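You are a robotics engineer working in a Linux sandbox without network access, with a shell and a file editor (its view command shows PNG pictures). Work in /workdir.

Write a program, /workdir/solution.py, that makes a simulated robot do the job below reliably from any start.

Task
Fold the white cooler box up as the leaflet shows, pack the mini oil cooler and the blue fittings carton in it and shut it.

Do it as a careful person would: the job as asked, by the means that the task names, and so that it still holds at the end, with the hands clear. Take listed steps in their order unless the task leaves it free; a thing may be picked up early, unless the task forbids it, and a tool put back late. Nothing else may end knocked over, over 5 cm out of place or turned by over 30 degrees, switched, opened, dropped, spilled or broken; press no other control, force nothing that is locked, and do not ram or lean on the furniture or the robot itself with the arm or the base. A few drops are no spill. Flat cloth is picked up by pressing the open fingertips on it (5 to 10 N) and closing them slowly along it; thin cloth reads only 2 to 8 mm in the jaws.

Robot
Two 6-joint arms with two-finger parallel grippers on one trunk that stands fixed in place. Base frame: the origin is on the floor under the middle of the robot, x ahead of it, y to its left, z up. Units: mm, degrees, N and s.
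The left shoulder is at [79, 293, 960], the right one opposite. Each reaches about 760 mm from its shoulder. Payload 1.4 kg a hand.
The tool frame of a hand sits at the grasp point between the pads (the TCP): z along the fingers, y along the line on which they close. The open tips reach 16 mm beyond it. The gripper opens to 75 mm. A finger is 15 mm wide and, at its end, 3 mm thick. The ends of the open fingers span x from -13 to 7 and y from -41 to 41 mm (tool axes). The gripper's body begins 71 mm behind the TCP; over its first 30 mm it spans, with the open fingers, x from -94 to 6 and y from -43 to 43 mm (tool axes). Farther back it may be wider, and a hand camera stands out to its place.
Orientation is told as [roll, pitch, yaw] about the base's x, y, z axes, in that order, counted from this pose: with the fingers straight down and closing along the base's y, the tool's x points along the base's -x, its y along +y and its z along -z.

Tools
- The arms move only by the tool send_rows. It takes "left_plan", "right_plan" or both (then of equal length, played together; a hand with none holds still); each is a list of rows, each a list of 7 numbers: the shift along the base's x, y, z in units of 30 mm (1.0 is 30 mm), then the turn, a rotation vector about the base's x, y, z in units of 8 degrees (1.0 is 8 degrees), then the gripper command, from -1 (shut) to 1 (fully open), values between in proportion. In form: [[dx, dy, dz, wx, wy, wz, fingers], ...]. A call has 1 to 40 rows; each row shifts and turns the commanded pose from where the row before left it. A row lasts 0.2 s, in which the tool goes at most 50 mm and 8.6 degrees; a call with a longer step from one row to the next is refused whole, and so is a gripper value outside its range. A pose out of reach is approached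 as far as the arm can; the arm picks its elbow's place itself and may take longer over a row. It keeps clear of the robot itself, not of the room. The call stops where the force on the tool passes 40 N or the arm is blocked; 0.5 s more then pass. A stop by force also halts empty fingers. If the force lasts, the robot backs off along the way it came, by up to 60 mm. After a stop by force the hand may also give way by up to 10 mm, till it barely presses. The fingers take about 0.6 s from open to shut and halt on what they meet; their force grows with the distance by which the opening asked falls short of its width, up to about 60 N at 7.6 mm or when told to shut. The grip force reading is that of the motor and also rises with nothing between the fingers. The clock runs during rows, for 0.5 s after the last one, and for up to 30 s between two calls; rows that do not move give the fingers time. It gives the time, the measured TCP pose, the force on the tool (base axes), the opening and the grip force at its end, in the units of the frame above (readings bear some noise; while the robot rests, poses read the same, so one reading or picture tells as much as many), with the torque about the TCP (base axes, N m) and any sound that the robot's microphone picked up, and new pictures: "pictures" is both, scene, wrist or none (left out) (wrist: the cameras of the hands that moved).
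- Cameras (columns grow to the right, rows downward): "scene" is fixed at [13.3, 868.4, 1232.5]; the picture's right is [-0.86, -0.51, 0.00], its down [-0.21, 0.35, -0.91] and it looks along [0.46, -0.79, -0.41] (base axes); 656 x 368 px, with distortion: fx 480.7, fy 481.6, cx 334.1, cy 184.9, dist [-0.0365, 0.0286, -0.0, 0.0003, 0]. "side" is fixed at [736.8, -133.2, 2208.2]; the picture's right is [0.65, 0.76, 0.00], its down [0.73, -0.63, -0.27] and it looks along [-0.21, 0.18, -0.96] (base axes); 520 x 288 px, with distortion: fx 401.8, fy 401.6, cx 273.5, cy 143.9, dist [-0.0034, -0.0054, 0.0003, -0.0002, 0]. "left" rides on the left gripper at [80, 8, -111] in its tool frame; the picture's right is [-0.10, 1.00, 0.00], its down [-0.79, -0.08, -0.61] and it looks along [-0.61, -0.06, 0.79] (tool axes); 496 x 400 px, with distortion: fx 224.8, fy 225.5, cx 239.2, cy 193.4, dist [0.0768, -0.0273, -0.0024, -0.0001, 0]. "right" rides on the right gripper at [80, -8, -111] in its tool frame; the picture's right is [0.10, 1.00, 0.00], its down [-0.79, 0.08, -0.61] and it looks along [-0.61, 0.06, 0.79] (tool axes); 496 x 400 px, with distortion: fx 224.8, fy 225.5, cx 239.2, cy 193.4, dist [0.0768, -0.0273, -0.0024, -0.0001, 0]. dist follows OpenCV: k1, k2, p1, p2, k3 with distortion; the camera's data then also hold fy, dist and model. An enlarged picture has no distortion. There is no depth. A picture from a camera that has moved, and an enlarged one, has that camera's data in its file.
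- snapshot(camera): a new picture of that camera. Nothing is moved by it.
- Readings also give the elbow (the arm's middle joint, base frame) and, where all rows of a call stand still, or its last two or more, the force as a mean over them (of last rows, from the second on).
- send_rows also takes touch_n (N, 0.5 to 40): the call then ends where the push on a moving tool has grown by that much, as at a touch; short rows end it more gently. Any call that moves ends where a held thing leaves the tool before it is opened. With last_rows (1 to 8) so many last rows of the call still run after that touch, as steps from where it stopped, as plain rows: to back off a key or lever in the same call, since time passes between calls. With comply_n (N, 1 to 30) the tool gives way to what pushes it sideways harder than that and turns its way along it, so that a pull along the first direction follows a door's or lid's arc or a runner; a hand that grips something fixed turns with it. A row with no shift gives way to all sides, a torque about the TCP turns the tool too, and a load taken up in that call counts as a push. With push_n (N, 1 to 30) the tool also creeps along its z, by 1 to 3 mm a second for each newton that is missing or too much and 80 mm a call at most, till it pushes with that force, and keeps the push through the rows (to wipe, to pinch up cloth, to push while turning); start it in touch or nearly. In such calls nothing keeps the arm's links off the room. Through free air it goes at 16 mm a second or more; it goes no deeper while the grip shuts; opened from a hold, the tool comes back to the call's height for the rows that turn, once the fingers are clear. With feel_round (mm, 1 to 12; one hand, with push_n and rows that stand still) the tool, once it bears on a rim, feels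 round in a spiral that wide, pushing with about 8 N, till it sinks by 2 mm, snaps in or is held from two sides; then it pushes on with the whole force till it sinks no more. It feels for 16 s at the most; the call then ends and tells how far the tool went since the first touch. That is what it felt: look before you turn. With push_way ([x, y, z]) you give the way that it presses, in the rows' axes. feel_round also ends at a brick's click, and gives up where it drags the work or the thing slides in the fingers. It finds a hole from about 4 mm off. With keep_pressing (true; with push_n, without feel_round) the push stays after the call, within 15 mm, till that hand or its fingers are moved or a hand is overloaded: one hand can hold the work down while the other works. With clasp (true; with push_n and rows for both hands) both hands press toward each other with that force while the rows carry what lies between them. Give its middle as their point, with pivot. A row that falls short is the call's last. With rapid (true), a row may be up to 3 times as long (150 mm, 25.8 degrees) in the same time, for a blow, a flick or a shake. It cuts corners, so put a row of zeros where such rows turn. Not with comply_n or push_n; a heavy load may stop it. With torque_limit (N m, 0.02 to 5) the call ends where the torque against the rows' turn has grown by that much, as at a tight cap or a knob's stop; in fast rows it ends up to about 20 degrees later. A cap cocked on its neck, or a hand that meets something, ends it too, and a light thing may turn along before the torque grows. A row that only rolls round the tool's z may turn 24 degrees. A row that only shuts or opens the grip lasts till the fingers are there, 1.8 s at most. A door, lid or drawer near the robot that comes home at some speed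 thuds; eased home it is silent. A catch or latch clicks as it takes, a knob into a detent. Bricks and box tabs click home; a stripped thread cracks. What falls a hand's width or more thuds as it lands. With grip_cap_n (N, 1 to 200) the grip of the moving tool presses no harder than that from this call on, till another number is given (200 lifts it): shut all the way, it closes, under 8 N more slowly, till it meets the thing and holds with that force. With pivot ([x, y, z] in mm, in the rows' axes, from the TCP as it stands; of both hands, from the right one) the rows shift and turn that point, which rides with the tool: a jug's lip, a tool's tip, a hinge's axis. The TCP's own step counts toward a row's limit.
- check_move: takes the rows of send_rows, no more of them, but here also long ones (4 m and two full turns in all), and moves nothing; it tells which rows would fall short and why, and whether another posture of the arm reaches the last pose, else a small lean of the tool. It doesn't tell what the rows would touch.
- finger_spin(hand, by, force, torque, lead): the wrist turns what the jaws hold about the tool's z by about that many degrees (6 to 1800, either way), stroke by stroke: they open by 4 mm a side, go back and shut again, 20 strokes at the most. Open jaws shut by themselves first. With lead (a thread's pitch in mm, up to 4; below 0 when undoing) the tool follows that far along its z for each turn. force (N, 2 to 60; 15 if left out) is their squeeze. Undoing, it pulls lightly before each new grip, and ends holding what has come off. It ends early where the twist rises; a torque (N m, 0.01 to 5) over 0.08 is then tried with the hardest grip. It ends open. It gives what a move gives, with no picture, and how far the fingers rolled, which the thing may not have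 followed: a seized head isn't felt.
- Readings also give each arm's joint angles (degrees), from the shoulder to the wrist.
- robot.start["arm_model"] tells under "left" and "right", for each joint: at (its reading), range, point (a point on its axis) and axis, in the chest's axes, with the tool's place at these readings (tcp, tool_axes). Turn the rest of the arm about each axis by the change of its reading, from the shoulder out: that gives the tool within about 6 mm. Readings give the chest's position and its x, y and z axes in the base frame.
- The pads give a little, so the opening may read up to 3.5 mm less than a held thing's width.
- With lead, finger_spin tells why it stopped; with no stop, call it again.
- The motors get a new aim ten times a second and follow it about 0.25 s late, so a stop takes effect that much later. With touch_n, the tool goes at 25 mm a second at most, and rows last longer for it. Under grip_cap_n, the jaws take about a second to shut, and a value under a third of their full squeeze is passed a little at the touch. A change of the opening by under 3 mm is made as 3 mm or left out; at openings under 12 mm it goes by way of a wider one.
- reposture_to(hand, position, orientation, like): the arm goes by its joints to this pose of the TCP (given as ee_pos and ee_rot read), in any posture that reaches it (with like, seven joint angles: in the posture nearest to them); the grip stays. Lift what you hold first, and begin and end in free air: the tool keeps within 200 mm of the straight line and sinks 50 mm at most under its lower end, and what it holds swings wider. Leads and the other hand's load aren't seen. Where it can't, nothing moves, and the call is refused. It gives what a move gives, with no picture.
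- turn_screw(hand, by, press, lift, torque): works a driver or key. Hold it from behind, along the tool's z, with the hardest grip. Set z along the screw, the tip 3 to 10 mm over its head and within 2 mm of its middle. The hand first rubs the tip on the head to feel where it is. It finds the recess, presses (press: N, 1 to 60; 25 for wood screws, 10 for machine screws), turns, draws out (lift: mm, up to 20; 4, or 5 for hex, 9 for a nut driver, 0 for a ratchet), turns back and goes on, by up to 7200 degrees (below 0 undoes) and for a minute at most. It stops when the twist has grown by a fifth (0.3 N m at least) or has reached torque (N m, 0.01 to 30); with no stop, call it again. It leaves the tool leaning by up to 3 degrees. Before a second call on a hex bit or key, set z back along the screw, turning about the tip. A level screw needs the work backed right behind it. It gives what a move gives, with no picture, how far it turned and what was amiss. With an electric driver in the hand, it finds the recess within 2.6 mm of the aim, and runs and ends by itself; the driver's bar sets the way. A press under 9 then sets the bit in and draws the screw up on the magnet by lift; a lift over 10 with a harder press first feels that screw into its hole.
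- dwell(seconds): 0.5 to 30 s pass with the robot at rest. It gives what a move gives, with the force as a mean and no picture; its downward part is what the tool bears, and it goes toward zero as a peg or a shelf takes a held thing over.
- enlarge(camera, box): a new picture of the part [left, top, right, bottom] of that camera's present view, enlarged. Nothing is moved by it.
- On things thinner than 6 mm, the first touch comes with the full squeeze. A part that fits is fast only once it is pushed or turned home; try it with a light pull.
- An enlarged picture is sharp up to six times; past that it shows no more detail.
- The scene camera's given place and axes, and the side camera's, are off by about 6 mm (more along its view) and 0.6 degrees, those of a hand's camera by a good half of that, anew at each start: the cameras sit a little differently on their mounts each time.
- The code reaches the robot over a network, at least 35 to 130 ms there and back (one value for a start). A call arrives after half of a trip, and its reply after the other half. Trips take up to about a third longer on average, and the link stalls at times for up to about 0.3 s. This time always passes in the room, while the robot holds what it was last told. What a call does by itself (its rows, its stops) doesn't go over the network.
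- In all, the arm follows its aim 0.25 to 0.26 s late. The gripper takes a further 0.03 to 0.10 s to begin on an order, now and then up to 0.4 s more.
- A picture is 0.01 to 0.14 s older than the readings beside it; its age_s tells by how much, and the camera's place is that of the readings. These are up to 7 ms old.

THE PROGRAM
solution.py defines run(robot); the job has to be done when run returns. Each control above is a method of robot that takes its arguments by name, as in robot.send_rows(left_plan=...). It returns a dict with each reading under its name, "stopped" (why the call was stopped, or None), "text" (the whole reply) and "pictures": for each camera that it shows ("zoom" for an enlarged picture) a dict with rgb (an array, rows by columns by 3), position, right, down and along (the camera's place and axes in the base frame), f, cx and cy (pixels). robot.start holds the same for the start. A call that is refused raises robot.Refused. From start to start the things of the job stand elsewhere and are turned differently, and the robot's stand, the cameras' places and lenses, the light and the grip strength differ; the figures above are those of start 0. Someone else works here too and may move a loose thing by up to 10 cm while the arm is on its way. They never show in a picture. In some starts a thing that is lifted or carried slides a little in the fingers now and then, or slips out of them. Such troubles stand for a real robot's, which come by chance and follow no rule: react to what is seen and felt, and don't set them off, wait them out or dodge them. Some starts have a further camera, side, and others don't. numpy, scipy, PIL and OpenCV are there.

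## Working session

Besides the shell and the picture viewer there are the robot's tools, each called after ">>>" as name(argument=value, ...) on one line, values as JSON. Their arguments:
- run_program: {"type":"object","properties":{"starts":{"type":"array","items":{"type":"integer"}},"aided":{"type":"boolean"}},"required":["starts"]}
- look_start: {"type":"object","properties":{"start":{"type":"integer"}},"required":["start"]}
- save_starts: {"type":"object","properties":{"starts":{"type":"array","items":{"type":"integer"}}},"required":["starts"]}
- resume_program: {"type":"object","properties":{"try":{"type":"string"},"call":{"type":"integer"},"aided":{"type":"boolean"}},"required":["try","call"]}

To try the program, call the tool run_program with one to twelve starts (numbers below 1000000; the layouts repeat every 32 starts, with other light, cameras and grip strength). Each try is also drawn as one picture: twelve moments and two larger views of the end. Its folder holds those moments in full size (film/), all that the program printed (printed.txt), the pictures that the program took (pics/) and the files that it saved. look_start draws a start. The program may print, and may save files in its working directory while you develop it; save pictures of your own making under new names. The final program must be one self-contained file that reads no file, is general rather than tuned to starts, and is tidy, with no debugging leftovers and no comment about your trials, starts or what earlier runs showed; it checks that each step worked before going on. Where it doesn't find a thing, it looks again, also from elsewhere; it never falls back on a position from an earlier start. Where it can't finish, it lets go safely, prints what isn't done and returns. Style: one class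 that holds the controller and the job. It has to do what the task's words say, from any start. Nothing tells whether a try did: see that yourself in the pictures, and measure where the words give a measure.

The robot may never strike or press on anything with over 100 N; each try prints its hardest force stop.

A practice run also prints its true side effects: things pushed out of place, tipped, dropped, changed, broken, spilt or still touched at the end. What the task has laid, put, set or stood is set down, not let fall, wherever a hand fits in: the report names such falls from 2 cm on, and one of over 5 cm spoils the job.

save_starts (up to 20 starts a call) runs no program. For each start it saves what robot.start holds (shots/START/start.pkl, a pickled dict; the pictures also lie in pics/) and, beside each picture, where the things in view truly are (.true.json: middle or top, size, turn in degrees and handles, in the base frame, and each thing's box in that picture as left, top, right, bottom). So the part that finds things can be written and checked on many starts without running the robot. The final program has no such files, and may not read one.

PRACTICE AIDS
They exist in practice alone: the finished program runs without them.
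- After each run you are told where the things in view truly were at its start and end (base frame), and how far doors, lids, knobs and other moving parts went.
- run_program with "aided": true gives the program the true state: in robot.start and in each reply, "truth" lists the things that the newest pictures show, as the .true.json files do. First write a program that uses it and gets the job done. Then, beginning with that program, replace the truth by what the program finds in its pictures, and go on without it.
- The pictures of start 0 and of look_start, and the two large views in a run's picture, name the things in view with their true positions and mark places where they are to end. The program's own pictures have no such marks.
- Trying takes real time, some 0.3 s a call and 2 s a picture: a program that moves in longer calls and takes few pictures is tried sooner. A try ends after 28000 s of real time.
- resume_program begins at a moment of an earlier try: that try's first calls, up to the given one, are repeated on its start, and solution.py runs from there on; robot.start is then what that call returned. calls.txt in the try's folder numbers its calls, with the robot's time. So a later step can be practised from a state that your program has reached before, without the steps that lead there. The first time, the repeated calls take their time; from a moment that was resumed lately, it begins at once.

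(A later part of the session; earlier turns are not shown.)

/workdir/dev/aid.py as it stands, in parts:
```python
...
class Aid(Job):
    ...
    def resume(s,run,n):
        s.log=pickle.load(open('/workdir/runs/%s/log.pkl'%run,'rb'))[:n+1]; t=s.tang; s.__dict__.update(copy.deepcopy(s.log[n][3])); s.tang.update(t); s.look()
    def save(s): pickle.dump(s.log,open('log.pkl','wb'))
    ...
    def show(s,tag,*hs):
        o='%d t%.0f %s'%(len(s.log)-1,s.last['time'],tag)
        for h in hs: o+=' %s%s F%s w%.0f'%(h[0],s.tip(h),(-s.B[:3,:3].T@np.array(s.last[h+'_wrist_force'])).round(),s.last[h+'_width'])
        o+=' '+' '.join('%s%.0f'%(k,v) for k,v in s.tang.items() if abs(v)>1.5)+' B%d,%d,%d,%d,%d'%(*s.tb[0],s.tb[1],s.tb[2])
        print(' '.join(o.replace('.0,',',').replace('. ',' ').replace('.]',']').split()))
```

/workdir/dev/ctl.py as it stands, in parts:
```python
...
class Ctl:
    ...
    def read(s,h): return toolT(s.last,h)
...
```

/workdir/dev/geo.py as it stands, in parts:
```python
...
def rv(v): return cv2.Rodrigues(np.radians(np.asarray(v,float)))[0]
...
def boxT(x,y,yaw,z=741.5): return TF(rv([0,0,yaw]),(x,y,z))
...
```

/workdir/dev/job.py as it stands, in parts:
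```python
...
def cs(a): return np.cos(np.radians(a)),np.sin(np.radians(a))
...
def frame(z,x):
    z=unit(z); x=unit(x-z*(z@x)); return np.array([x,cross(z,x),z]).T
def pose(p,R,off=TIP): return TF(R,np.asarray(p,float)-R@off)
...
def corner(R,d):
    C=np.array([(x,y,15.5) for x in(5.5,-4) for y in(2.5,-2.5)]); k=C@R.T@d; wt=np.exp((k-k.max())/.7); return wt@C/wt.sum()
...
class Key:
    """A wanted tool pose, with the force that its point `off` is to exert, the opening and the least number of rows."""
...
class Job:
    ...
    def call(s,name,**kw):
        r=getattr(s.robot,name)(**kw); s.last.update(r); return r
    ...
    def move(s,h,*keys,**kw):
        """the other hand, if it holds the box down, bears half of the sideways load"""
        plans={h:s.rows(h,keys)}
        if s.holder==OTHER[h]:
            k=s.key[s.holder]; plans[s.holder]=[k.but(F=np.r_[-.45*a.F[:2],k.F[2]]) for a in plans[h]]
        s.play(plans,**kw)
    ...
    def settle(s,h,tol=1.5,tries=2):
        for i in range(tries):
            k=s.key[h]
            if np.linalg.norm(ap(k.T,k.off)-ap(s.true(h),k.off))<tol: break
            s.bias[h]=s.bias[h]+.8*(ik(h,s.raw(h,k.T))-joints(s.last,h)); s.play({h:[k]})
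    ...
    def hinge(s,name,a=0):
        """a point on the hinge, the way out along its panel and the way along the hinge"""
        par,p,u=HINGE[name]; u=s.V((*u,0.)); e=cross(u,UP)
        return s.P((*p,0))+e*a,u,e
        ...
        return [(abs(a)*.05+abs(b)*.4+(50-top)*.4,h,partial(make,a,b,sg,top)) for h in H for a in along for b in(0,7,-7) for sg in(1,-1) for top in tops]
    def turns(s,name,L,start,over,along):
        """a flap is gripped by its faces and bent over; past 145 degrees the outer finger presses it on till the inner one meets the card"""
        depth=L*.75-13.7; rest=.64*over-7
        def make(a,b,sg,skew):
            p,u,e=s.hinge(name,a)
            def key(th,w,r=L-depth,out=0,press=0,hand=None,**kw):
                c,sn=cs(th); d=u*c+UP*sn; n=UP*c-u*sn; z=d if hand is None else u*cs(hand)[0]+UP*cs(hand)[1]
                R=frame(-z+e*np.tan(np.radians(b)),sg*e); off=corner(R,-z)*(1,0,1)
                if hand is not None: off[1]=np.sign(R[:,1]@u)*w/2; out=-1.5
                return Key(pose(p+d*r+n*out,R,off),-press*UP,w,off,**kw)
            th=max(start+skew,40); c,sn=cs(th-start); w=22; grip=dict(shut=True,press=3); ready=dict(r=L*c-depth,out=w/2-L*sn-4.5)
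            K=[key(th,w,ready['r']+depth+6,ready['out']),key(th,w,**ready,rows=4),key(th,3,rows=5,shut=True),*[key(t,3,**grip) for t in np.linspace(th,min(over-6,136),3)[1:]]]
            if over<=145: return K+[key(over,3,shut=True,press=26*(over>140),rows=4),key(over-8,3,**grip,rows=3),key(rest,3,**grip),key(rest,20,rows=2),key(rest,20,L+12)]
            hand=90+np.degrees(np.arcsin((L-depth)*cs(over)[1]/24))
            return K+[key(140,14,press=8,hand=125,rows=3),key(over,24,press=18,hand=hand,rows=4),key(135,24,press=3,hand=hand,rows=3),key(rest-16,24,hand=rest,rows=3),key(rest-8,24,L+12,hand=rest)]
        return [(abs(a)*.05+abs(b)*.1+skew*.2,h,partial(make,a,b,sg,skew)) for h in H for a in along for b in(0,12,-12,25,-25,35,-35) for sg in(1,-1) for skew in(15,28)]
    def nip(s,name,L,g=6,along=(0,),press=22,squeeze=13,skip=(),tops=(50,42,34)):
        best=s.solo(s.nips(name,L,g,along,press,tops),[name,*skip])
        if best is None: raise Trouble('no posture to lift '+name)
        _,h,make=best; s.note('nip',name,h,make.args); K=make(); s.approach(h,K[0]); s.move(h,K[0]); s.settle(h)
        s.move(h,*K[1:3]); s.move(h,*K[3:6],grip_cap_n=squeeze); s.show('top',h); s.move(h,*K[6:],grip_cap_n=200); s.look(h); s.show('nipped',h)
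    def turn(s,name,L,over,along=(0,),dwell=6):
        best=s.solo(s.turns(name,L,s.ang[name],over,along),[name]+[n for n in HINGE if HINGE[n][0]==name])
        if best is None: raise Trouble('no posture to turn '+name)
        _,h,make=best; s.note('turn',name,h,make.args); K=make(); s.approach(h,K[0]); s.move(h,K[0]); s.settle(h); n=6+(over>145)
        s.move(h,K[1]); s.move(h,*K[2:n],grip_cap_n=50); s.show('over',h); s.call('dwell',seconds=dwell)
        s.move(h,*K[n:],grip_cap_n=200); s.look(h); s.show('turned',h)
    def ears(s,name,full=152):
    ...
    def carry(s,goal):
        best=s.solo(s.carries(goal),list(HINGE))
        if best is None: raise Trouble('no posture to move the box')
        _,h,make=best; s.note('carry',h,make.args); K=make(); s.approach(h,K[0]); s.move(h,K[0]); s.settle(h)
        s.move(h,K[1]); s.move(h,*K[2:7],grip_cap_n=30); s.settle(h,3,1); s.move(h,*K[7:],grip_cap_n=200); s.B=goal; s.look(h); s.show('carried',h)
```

>>> resume_program(try="053_start10", call=147, aided=true)

```text
start 10: the program ran to its end; ended at 412 s after 48 calls; force stops 0; side effects: none; picture: runs/054_start10/film.png
truly, at the start (base frame, mm): white cooler box middle [433.0, -16.0, 741.0], turned -72.0 degrees; mini oil cooler middle [583.0, -263.0, 753.0], turned 40.0 degrees; white cooler box inside top [435.0, -15.0, 743.0], turned -72.0 degrees; blue fittings carton middle [413.0, -254.0, 753.0], turned 122.0 degrees; folded blue t-shirt middle [482.0, 516.0, 769.0], turned -89.0 degrees; folded blue t-shirt middle [490.0, 507.0, 749.0], turned -91.0 degrees; white cooler box right front ear middle [377.0, -154.0, 741.0], turned to -0.0 degrees (shut 90.0, open 0.0); white cooler box inner wall middle [295.0, -61.0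, 741.0], turned to 0.0 degrees (shut 90.0, open 0.0); white cooler box wall top middle [319.0, -53.0, 741.0], turned to -0.0 degrees (shut 90.0, open 0.0); white cooler box right side middle [469.0, -124.0, 741.0], turned to 0.0 degrees (shut 90.0, open 0.0); white cooler box front wall middle [344.0, -45.0, 741.0], turned to -0.0 degrees (shut 90.0, open 0.0); white cooler box left side middle [397.0, 93.0, 741.0], turned to 0.0 degrees (shut 90.0, open 0.0); white cooler box left back ear middle [486.0, 122.0, 741.0], turned to 0.0 degrees (shut 90.0, open 0.0); white cooler box left front ear middle [306.0, 62.0, 741.0], turned to -0.0 degrees (shut 90.0, open 0.0); white cooler box right back ear middle [558.0, -94.0, 741.0], turned to 0.0 degrees (shut 90.0, open 0.0); white cooler box left lid wing middle [577.0, 142.0, 741.0], turned to 0.0 degrees (shut 90.0, open 0.0)
truly, at the end (base frame, mm): white cooler box middle [523.0, -6.0, 742.0], turned 44.0 degrees; mini oil cooler middle [583.0, -263.0, 753.0], turned 40.0 degrees; white cooler box inside top [522.0, -5.0, 743.0], turned 44.0 degrees; blue fittings carton middle [413.0, -254.0, 753.0], turned 122.0 degrees; white cooler box lid flap middle [337.0, 186.0, 745.0], turned to 12.5 degrees (shut 90.0, open 0.0); white cooler box lid middle [396.0, 125.0, 742.0], turned to -0.0 degrees (shut 90.0, open 0.0); white cooler box left lid wing middle [326.0, 62.0, 757.0], turned to 65.4 degrees (shut 90.0, open 0.0); white cooler box right lid wing middle [462.0, 193.0, 757.0], turned to 64.0 degrees (shut 90.0, open 0.0); white cooler box back wall middle [458.0, 61.0, 742.0], turned to -0.0 degrees (shut 90.0, open 0.0); white cooler box left back ear middle [427.0, -2.0, 764.0], turned to 87.1 degrees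 (shut 90.0, open 0.0); white cooler box right back ear middle [522.0, 90.0, 764.0], turned to 86.6 degrees (shut 90.0, open 0.0); white cooler box left side middle [457.0, -70.0, 764.0], turned to 90.4 degrees (shut 90.0, open 0.0); white cooler box right side middle [589.0, 57.0, 764.0], turned to 89.9 degrees (shut 90.0, open 0.0); white cooler box inner wall middle [568.0, -53.0, 766.0], turned to 99.9 degrees (shut 90.0, open 0.0); white cooler box wall top middle [571.0, -56.0, 787.0], turned to 79.1 degrees (shut 90.0, open 0.0); white cooler box front wall middle [573.0, -58.0, 764.0], turned to 89.5 degrees (shut 90.0, open 0.0)
truly, parts that move: white cooler box right front ear turns from 90 (shut) to 0 (open) degrees: -0 at the start, -0 to -0 on the way, -0 at the end; white cooler box inner wall turns from 90 (shut) to 0 (open) degrees: 0 at the start, 0 to 115 on the way, 99.9 at the end; white cooler box wall top turns from 90 (shut) to 0 (open) degrees: -0 at the start, -0 to 79.9 on the way, 79.1 at the end; white cooler box right side turns from 90 (shut) to 0 (open) degrees: 0 at the start, 0 to 89.9 on the way, 89.9 at the end; white cooler box front wall turns from 90 (shut) to 0 (open) degrees: -0 at the start, -0 to 90.6 on the way, 89.5 at the end; white cooler box left side turns from 90 (shut) to 0 (open) degrees: 0 at the start, 0 to 90.5 on the way, 90.4 at the end; white cooler box left back ear turns from 90 (shut) to 0 (open) degrees: 0 at the start, 0 to 87.2 on the way, 87.1 at the end; white cooler box left front ear turns from 90 (shut) to 0 (open) degrees: -0 at the start, -0 to -0 on the way, -0 at the end
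   carry right ('LS', 20, 0, -1)
155 t326 carried r[-84.3 13.9 59.4] F[-0 -0 1] w22 LS90 RS90 LF90 RF90 LB87 RB87 FW90 WT79 IW100 B515,-1,742,45,0
   nip RW left (0, 0, -1, 50)
160 t338 top l[ 79.7 193.2 -5.2] F[ -6 0 -20] w33 LS90 RS90 LF90 RF90 LB87 RB87 FW90 WT79 IW100 RW53 B515,-2,742,45,0
161 t341 nipped l[ 83.1 195.7 34.8] F[ 0 1 -1] w58 LS90 RS90 LF90 RF90 LB87 RB87 FW90 WT79 IW100 RW23 B515,-1,742,45,0
   turn RW left (0, 35, -1, 15)
168 t355 over l[ 77 202 9.2] F[ -3 -2 -16] w23 LS90 RS90 LF90 RF90 LB87 RB87 FW90 WT79 IW100 RW84 B510,-10,742,49,0
170 t363 turned l[119.3 187.8 48.7] F[0 1 2] w24 LS90 RS90 LF90 RF90 LB87 RB87 FW90 WT79 IW100 RW64 B509,-14,741,50,0
   nip LW left (0, 0, 1, 50)
177 t374 top l[-76.1 195.7 -5.3] F[ 5 -1 -20] w33 LS90 RS90 LF90 RF90 LB87 RB87 FW90 WT79 IW100 LW54 RW64 B510,-14,742,49,0
178 t377 nipped l[-79.7 193.6 39.9] F[ 0 -2 1] w58 LS90 RS90 LF90 RF90 LB87 RB87 FW90 WT79 IW100 LW25 RW64 B510,-14,742,49,0
   turn LW left (-20, 0, 1, 28)
185 t389 over l[-79.5 170.4 11.2] F[ 3 1 -17] w24 LS90 RS90 LF90 RF90 LB87 RB87 FW90 WT79 IW100 LW106 RW64 B515,-11,742,49,0
187 t398 turned l[-118.4 168.3 51.6] F[0 1 0] w24 LS90 RS90 LF90 RF90 LB87 RB87 FW90 WT79 IW100 LW65 RW64 B523,-6,742,44,0
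   nip TK left (0, 0, -1, 34)
194 t410 top l[ 0.3 238.5 -3.7] F[ 1 -9 -19] w34 LS90 RS90 LF90 RF90 LB87 RB87 FW90 WT79 IW100 LW65 TK37 RW64 B523,-6,742,44,0
195 t412 nipped l[ 0.3 241.7 41.2] F[-1 1 -0] w57 LS90 RS90 LF90 RF90 LB87 RB87 FW90 WT79 IW100 LW65 TK12 RW64 B523,-6,742,44,0
TROUBLE no posture to turn TK
```

```bash
cd /workdir; python - <<'E'
s=open('dev/job.py').read()
a=s.index("    def turns(s,"); b=s.index("    def nip(s,")
s=s[:a]+'''    def turns(s,name,L,start,over,along):
        """a flap is gripped by its faces and bent over; past 140 degrees it is pressed on with a slack grip"""
        depth=L*.75-13.7; rest=.64*over-7; far=min(over,142)
        def make(a,b,sg,skew):
            p,u,e=s.hinge(name,a)
            def key(th,w,r=L-depth,out=0,press=0,hand=None,**kw):
                c,sn=cs(th); d=u*c+UP*sn; n=UP*c-u*sn; z=rv(e*((hand or th)-th))@d
                R=frame(-z+e*np.tan(np.radians(b)),sg*e); off=corner(R,-z)*(1,0,1)
                return Key(pose(p+d*r+n*out,R,off),-press*UP,w,off,**kw)
            th=max(start+skew,40); c,sn=cs(th-start); w=22; grip=dict(shut=True,press=3); ready=dict(r=L*c-depth,out=w/2-L*sn-4.5)
            return [key(th,w,ready['r']+depth+6,ready['out']),key(th,w,**ready,rows=4),key(th,3,rows=5,shut=True),*[key(t,3,**grip) for t in np.linspace(th,far-4,3)[1:]],
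                    key(min(over,154),3,shut=True,press=26 if over>140 else 3,hand=far,rows=5),key(far-8,3,**grip,rows=3),key(rest,3,**grip),key(rest,20,rows=2),key(rest,20,L+12)]
        return [(abs(a)*.05+abs(b)*.2+skew*.2,h,partial(make,a,b,sg,skew)) for h in H for a in along for b in(0,12,-12,25,-25,35,-35) for sg in(1,-1) for skew in(15,28)]
'''+s[b:]
s=s.replace("""s.settle(h); n=6+(over>145)
        s.move(h,K[1]); s.move(h,*K[2:n],grip_cap_n=50); s.show('over',h); s.call('dwell',seconds=dwell)
        s.move(h,*K[n:],grip_cap_n=200)""","""s.settle(h)
        s.move(h,K[1]); s.move(h,*K[2:5],grip_cap_n=50); s.move(h,K[5],grip_cap_n=50 if over<150 else 14); s.show('over',h); s.call('dwell',seconds=dwell)
        s.move(h,*K[6:],grip_cap_n=40)""")
s=s.replace("""        o+=' '+' '.join('%s%.0f'%(k,v) for k,v in s.tang.items() if abs(v)>1.5)""","XX")
open('dev/job.py','w').write(s)
s=open('dev/aid.py').read()
s=s.replace("""        o+=' '+' '.join('%s%.0f'%(k,v) for k,v in s.tang.items() if abs(v)>1.5)+""","""        was=getattr(s,'shown',{}); s.shown=dict(s.tang)
        o+=' '+' '.join('%s%.0f'%(k,v) for k,v in s.tang.items() if abs(v-was.get(k,0))>.9)+""")
open('dev/aid.py','w').write(s)
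E
cat > solution.py <<'E'
import sys; sys.path.insert(0,'/workdir/dev')
from aid import *
def run(robot):
    s=Aid(robot); s.resume('054_start10',161)
    try:
        s.turn('RW',36.7,160,(0,20,-20)); s.nip('LW',36.7,along=(0,20,-20)); s.turn('LW',36.7,160,(0,20,-20))
        s.carry(boxT(390,10,5))
        s.nip('TK',36.3,along=(30,0)); s.turn('TK',36.3,160,(0,30,-30))
    except Trouble as e: print('TROUBLE',e)
    finally: s.save()
E
ANG="dict(RW=22,LW=22,TK=22)" python dev/dry.py 10 054_start10 161 | tail
```

```text
   turn RW left (0, 35, -1, 15)
   nip LW left (0, 0, 1, 50)
   turn LW left (-20, 0, 1, 28)
   carry right ('LS', 20, 0, -1)
   nip TK left (0, 0, -1, 50)
   turn TK left (0, 12, -1, 15)
dry ok 42 calls, sim 99 s, cpu 3 s
```

>>> resume_program(try="054_start10", call=161, aided=true)

```text
start 10: the program ran to its end; ended at 455 s after 55 calls; force stops 0; side effects: none; picture: runs/055_start10/film.png
truly, at the start (base frame, mm): white cooler box middle [433.0, -16.0, 741.0], turned -72.0 degrees; mini oil cooler middle [583.0, -263.0, 753.0], turned 40.0 degrees; white cooler box inside top [435.0, -15.0, 743.0], turned -72.0 degrees; blue fittings carton middle [413.0, -254.0, 753.0], turned 122.0 degrees; folded blue t-shirt middle [482.0, 516.0, 769.0], turned -89.0 degrees; folded blue t-shirt middle [490.0, 507.0, 749.0], turned -91.0 degrees; white cooler box right front ear middle [377.0, -154.0, 741.0], turned to -0.0 degrees (shut 90.0, open 0.0); white cooler box inner wall middle [295.0, -61.0, 741.0], turned to 0.0 degrees (shut 90.0, open 0.0); white cooler box wall top middle [319.0, -53.0, 741.0], turned to -0.0 degrees (shut 90.0, open 0.0); white cooler box right side middle [469.0, -124.0, 741.0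], turned to 0.0 degrees (shut 90.0, open 0.0); white cooler box front wall middle [344.0, -45.0, 741.0], turned to -0.0 degrees (shut 90.0, open 0.0); white cooler box left side middle [397.0, 93.0, 741.0], turned to 0.0 degrees (shut 90.0, open 0.0); white cooler box left back ear middle [486.0, 122.0, 741.0], turned to 0.0 degrees (shut 90.0, open 0.0); white cooler box left front ear middle [306.0, 62.0, 741.0], turned to -0.0 degrees (shut 90.0, open 0.0); white cooler box right back ear middle [558.0, -94.0, 741.0], turned to 0.0 degrees (shut 90.0, open 0.0); white cooler box left lid wing middle [577.0, 142.0, 741.0], turned to 0.0 degrees (shut 90.0, open 0.0)
truly, at the end (base frame, mm): white cooler box middle [405.0, 0.0, 742.0], turned 7.0 degrees; mini oil cooler middle [583.0, -263.0, 753.0], turned 40.0 degrees; white cooler box inside top [405.0, 1.0, 743.0], turned 7.0 degrees; blue fittings carton middle [413.0, -254.0, 753.0], turned 122.0 degrees; white cooler box lid flap middle [374.0, 246.0, 760.0], turned to 93.3 degrees (shut 90.0, open 0.0); white cooler box lid middle [382.0, 182.0, 741.0], turned to 0.0 degrees (shut 90.0, open 0.0); white cooler box right lid wing middle [469.0, 195.0, 758.0], turned to 86.1 degrees (shut 90.0, open 0.0); white cooler box left lid wing middle [297.0, 174.0, 758.0], turned to 96.1 degrees (shut 90.0, open 0.0); white cooler box back wall middle [393.0, 93.0, 742.0], turned to -0.0 degrees (shut 90.0, open 0.0); white cooler box right back ear middle [462.0, 77.0, 764.0], turned to 86.6 degrees (shut 90.0, open 0.0); white cooler box left back ear middle [331.0, 60.0, 764.0], turned to 86.9 degrees (shut 90.0, open 0.0); white cooler box right side middle [496.0, 11.0, 764.0], turned to 89.8 degrees (shut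 90.0, open 0.0); white cooler box left side middle [314.0, -12.0, 764.0], turned to 90.4 degrees (shut 90.0, open 0.0); white cooler box wall top middle [414.0, -68.0, 787.0], turned to 79.1 degrees (shut 90.0, open 0.0); folded blue t-shirt middle [482.0, 516.0, 769.0], turned -89.0 degrees; folded blue t-shirt middle [490.0, 507.0, 749.0], turned -91.0 degrees
truly, parts that move: white cooler box right front ear turns from 90 (shut) to 0 (open) degrees: -0 at the start, -0 to -0 on the way, -0 at the end; white cooler box inner wall turns from 90 (shut) to 0 (open) degrees: 0 at the start, 0 to 99.9 on the way, 99.8 at the end; white cooler box wall top turns from 90 (shut) to 0 (open) degrees: -0 at the start, -0 to 79.1 on the way, 79.1 at the end; white cooler box right side turns from 90 (shut) to 0 (open) degrees: 0 at the start, 0 to 89.9 on the way, 89.8 at the end; white cooler box front wall turns from 90 (shut) to 0 (open) degrees: -0 at the start, -0 to 89.5 on the way, 89.5 at the end; white cooler box left side turns from 90 (shut) to 0 (open) degrees: 0 at the start, 0 to 90.5 on the way, 90.4 at the end; white cooler box left back ear turns from 90 (shut) to 0 (open) degrees: 0 at the start, 0 to 87.2 on the way, 86.9 at the end; white cooler box left front ear turns from 90 (shut) to 0 (open) degrees: -0 at the start, -0 to -0 on the way, -0 at the end
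   turn RW left (0, 35, -1, 15)
169 t356 over l[ 59.6 194.9 3.8] F[ 0 -0 -18] w6 LS90 RS90 LF90 RF90 LB87 RB87 FW90 WT79 IW100 RW155 B513,-5,742,45,0
171 t365 turned l[ 86 192.6 51.8] F[-1 0 1] w20 RW92 B512,-3,742,46,0
   nip LW left (0, 0, 1, 50)
178 t376 top l[-76.8 194.8 -5 ] F[ 7 -3 -18] w32 LW53 B513,-4,742,45,0
179 t379 nipped l[-81.1 201.3 40.8] F[-0 1 0] w57 LW22 B513,-4,742,45,0
   turn LW left (-20, 0, 1, 28)
187 t392 over l[-52.5 171.6 2 ] F[ 0 -2 -22] w6 LW163 B517,1,742,45,0
189 t402 turned l[-73.3 170.6 53.2] F[0 0 0] w20 LW96 B508,-6,742,45,0
   carry right ('LS', 20, 0, -1)
198 t417 carried r[-92.1 23 59.9] F[0 0 1] w22 B390,6,742,5,0
   nip TK left (0, 0, -1, 50)
205 t430 top l[ 8.2 231 -4.5] F[ 5 -6 -22] w32 TK50 B401,-3,742,6,0
206 t432 nipped l[ -1.5 252.7 41.1] F[-1 2 -0] w58 TK21 RW86 B400,1,741,6,0
   turn TK left (0, 12, -1, 15)
214 t445 over l[ -0.8 216.8 2.2] F[ 1 0 -25] w6 TK158 B401,-4,742,6,0
216 t455 turned l[ 2.6 242.4 50.6] F[ 1 -0 1] w20 TK93 B405,0,742,7,0
```

```bash
cd /workdir; ls; ls dev; wc -l dev/*.py; cat solution.py
```

```text
dev
pics
runs
shots
solution.py
start0
__pycache__
aid.py
base.py
blk.py
cal.pkl
ctl.py
dry.py
e1.py
e2.py
fold.py
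geo.py
job.py
lay.py
lg.py
m1.png
m2.png
map.py
map2.py
map3.py
model.pkl
mont.py
ortho.png
ortho.py
t1.py
t2.py
t3.py
t3b.py
t4.py
t5.py
t6.py
t7.py
t8.py
   35 dev/aid.py
   34 dev/base.py
   11 dev/blk.py
  184 dev/ctl.py
   40 dev/dry.py
   23 dev/e1.py
   29 dev/e2.py
  175 dev/fold.py
  150 dev/geo.py
  360 dev/job.py
   11 dev/lay.py
   14 dev/lg.py
   33 dev/map.py
   15 dev/map2.py
   18 dev/map3.py
   14 dev/mont.py
   25 dev/ortho.py
   20 dev/t1.py
   19 dev/t2.py
   33 dev/t3.py
   35 dev/t3b.py
   18 dev/t4.py
   17 dev/t5.py
   18 dev/t6.py
   35 dev/t7.py
   14 dev/t8.py
 1380 total
import sys; sys.path.insert(0,'/workdir/dev')
from aid import *
def run(robot):
    s=Aid(robot); s.resume('054_start10',161)
    try:
        s.turn('RW',36.7,160,(0,20,-20)); s.nip('LW',36.7,along=(0,20,-20)); s.turn('LW',36.7,160,(0,20,-20))
        s.carry(boxT(390,10,5))
        s.nip('TK',36.3,along=(30,0)); s.turn('TK',36.3,160,(0,30,-30))
    except Trouble as e: print('TROUBLE',e)
    finally: s.save()
```

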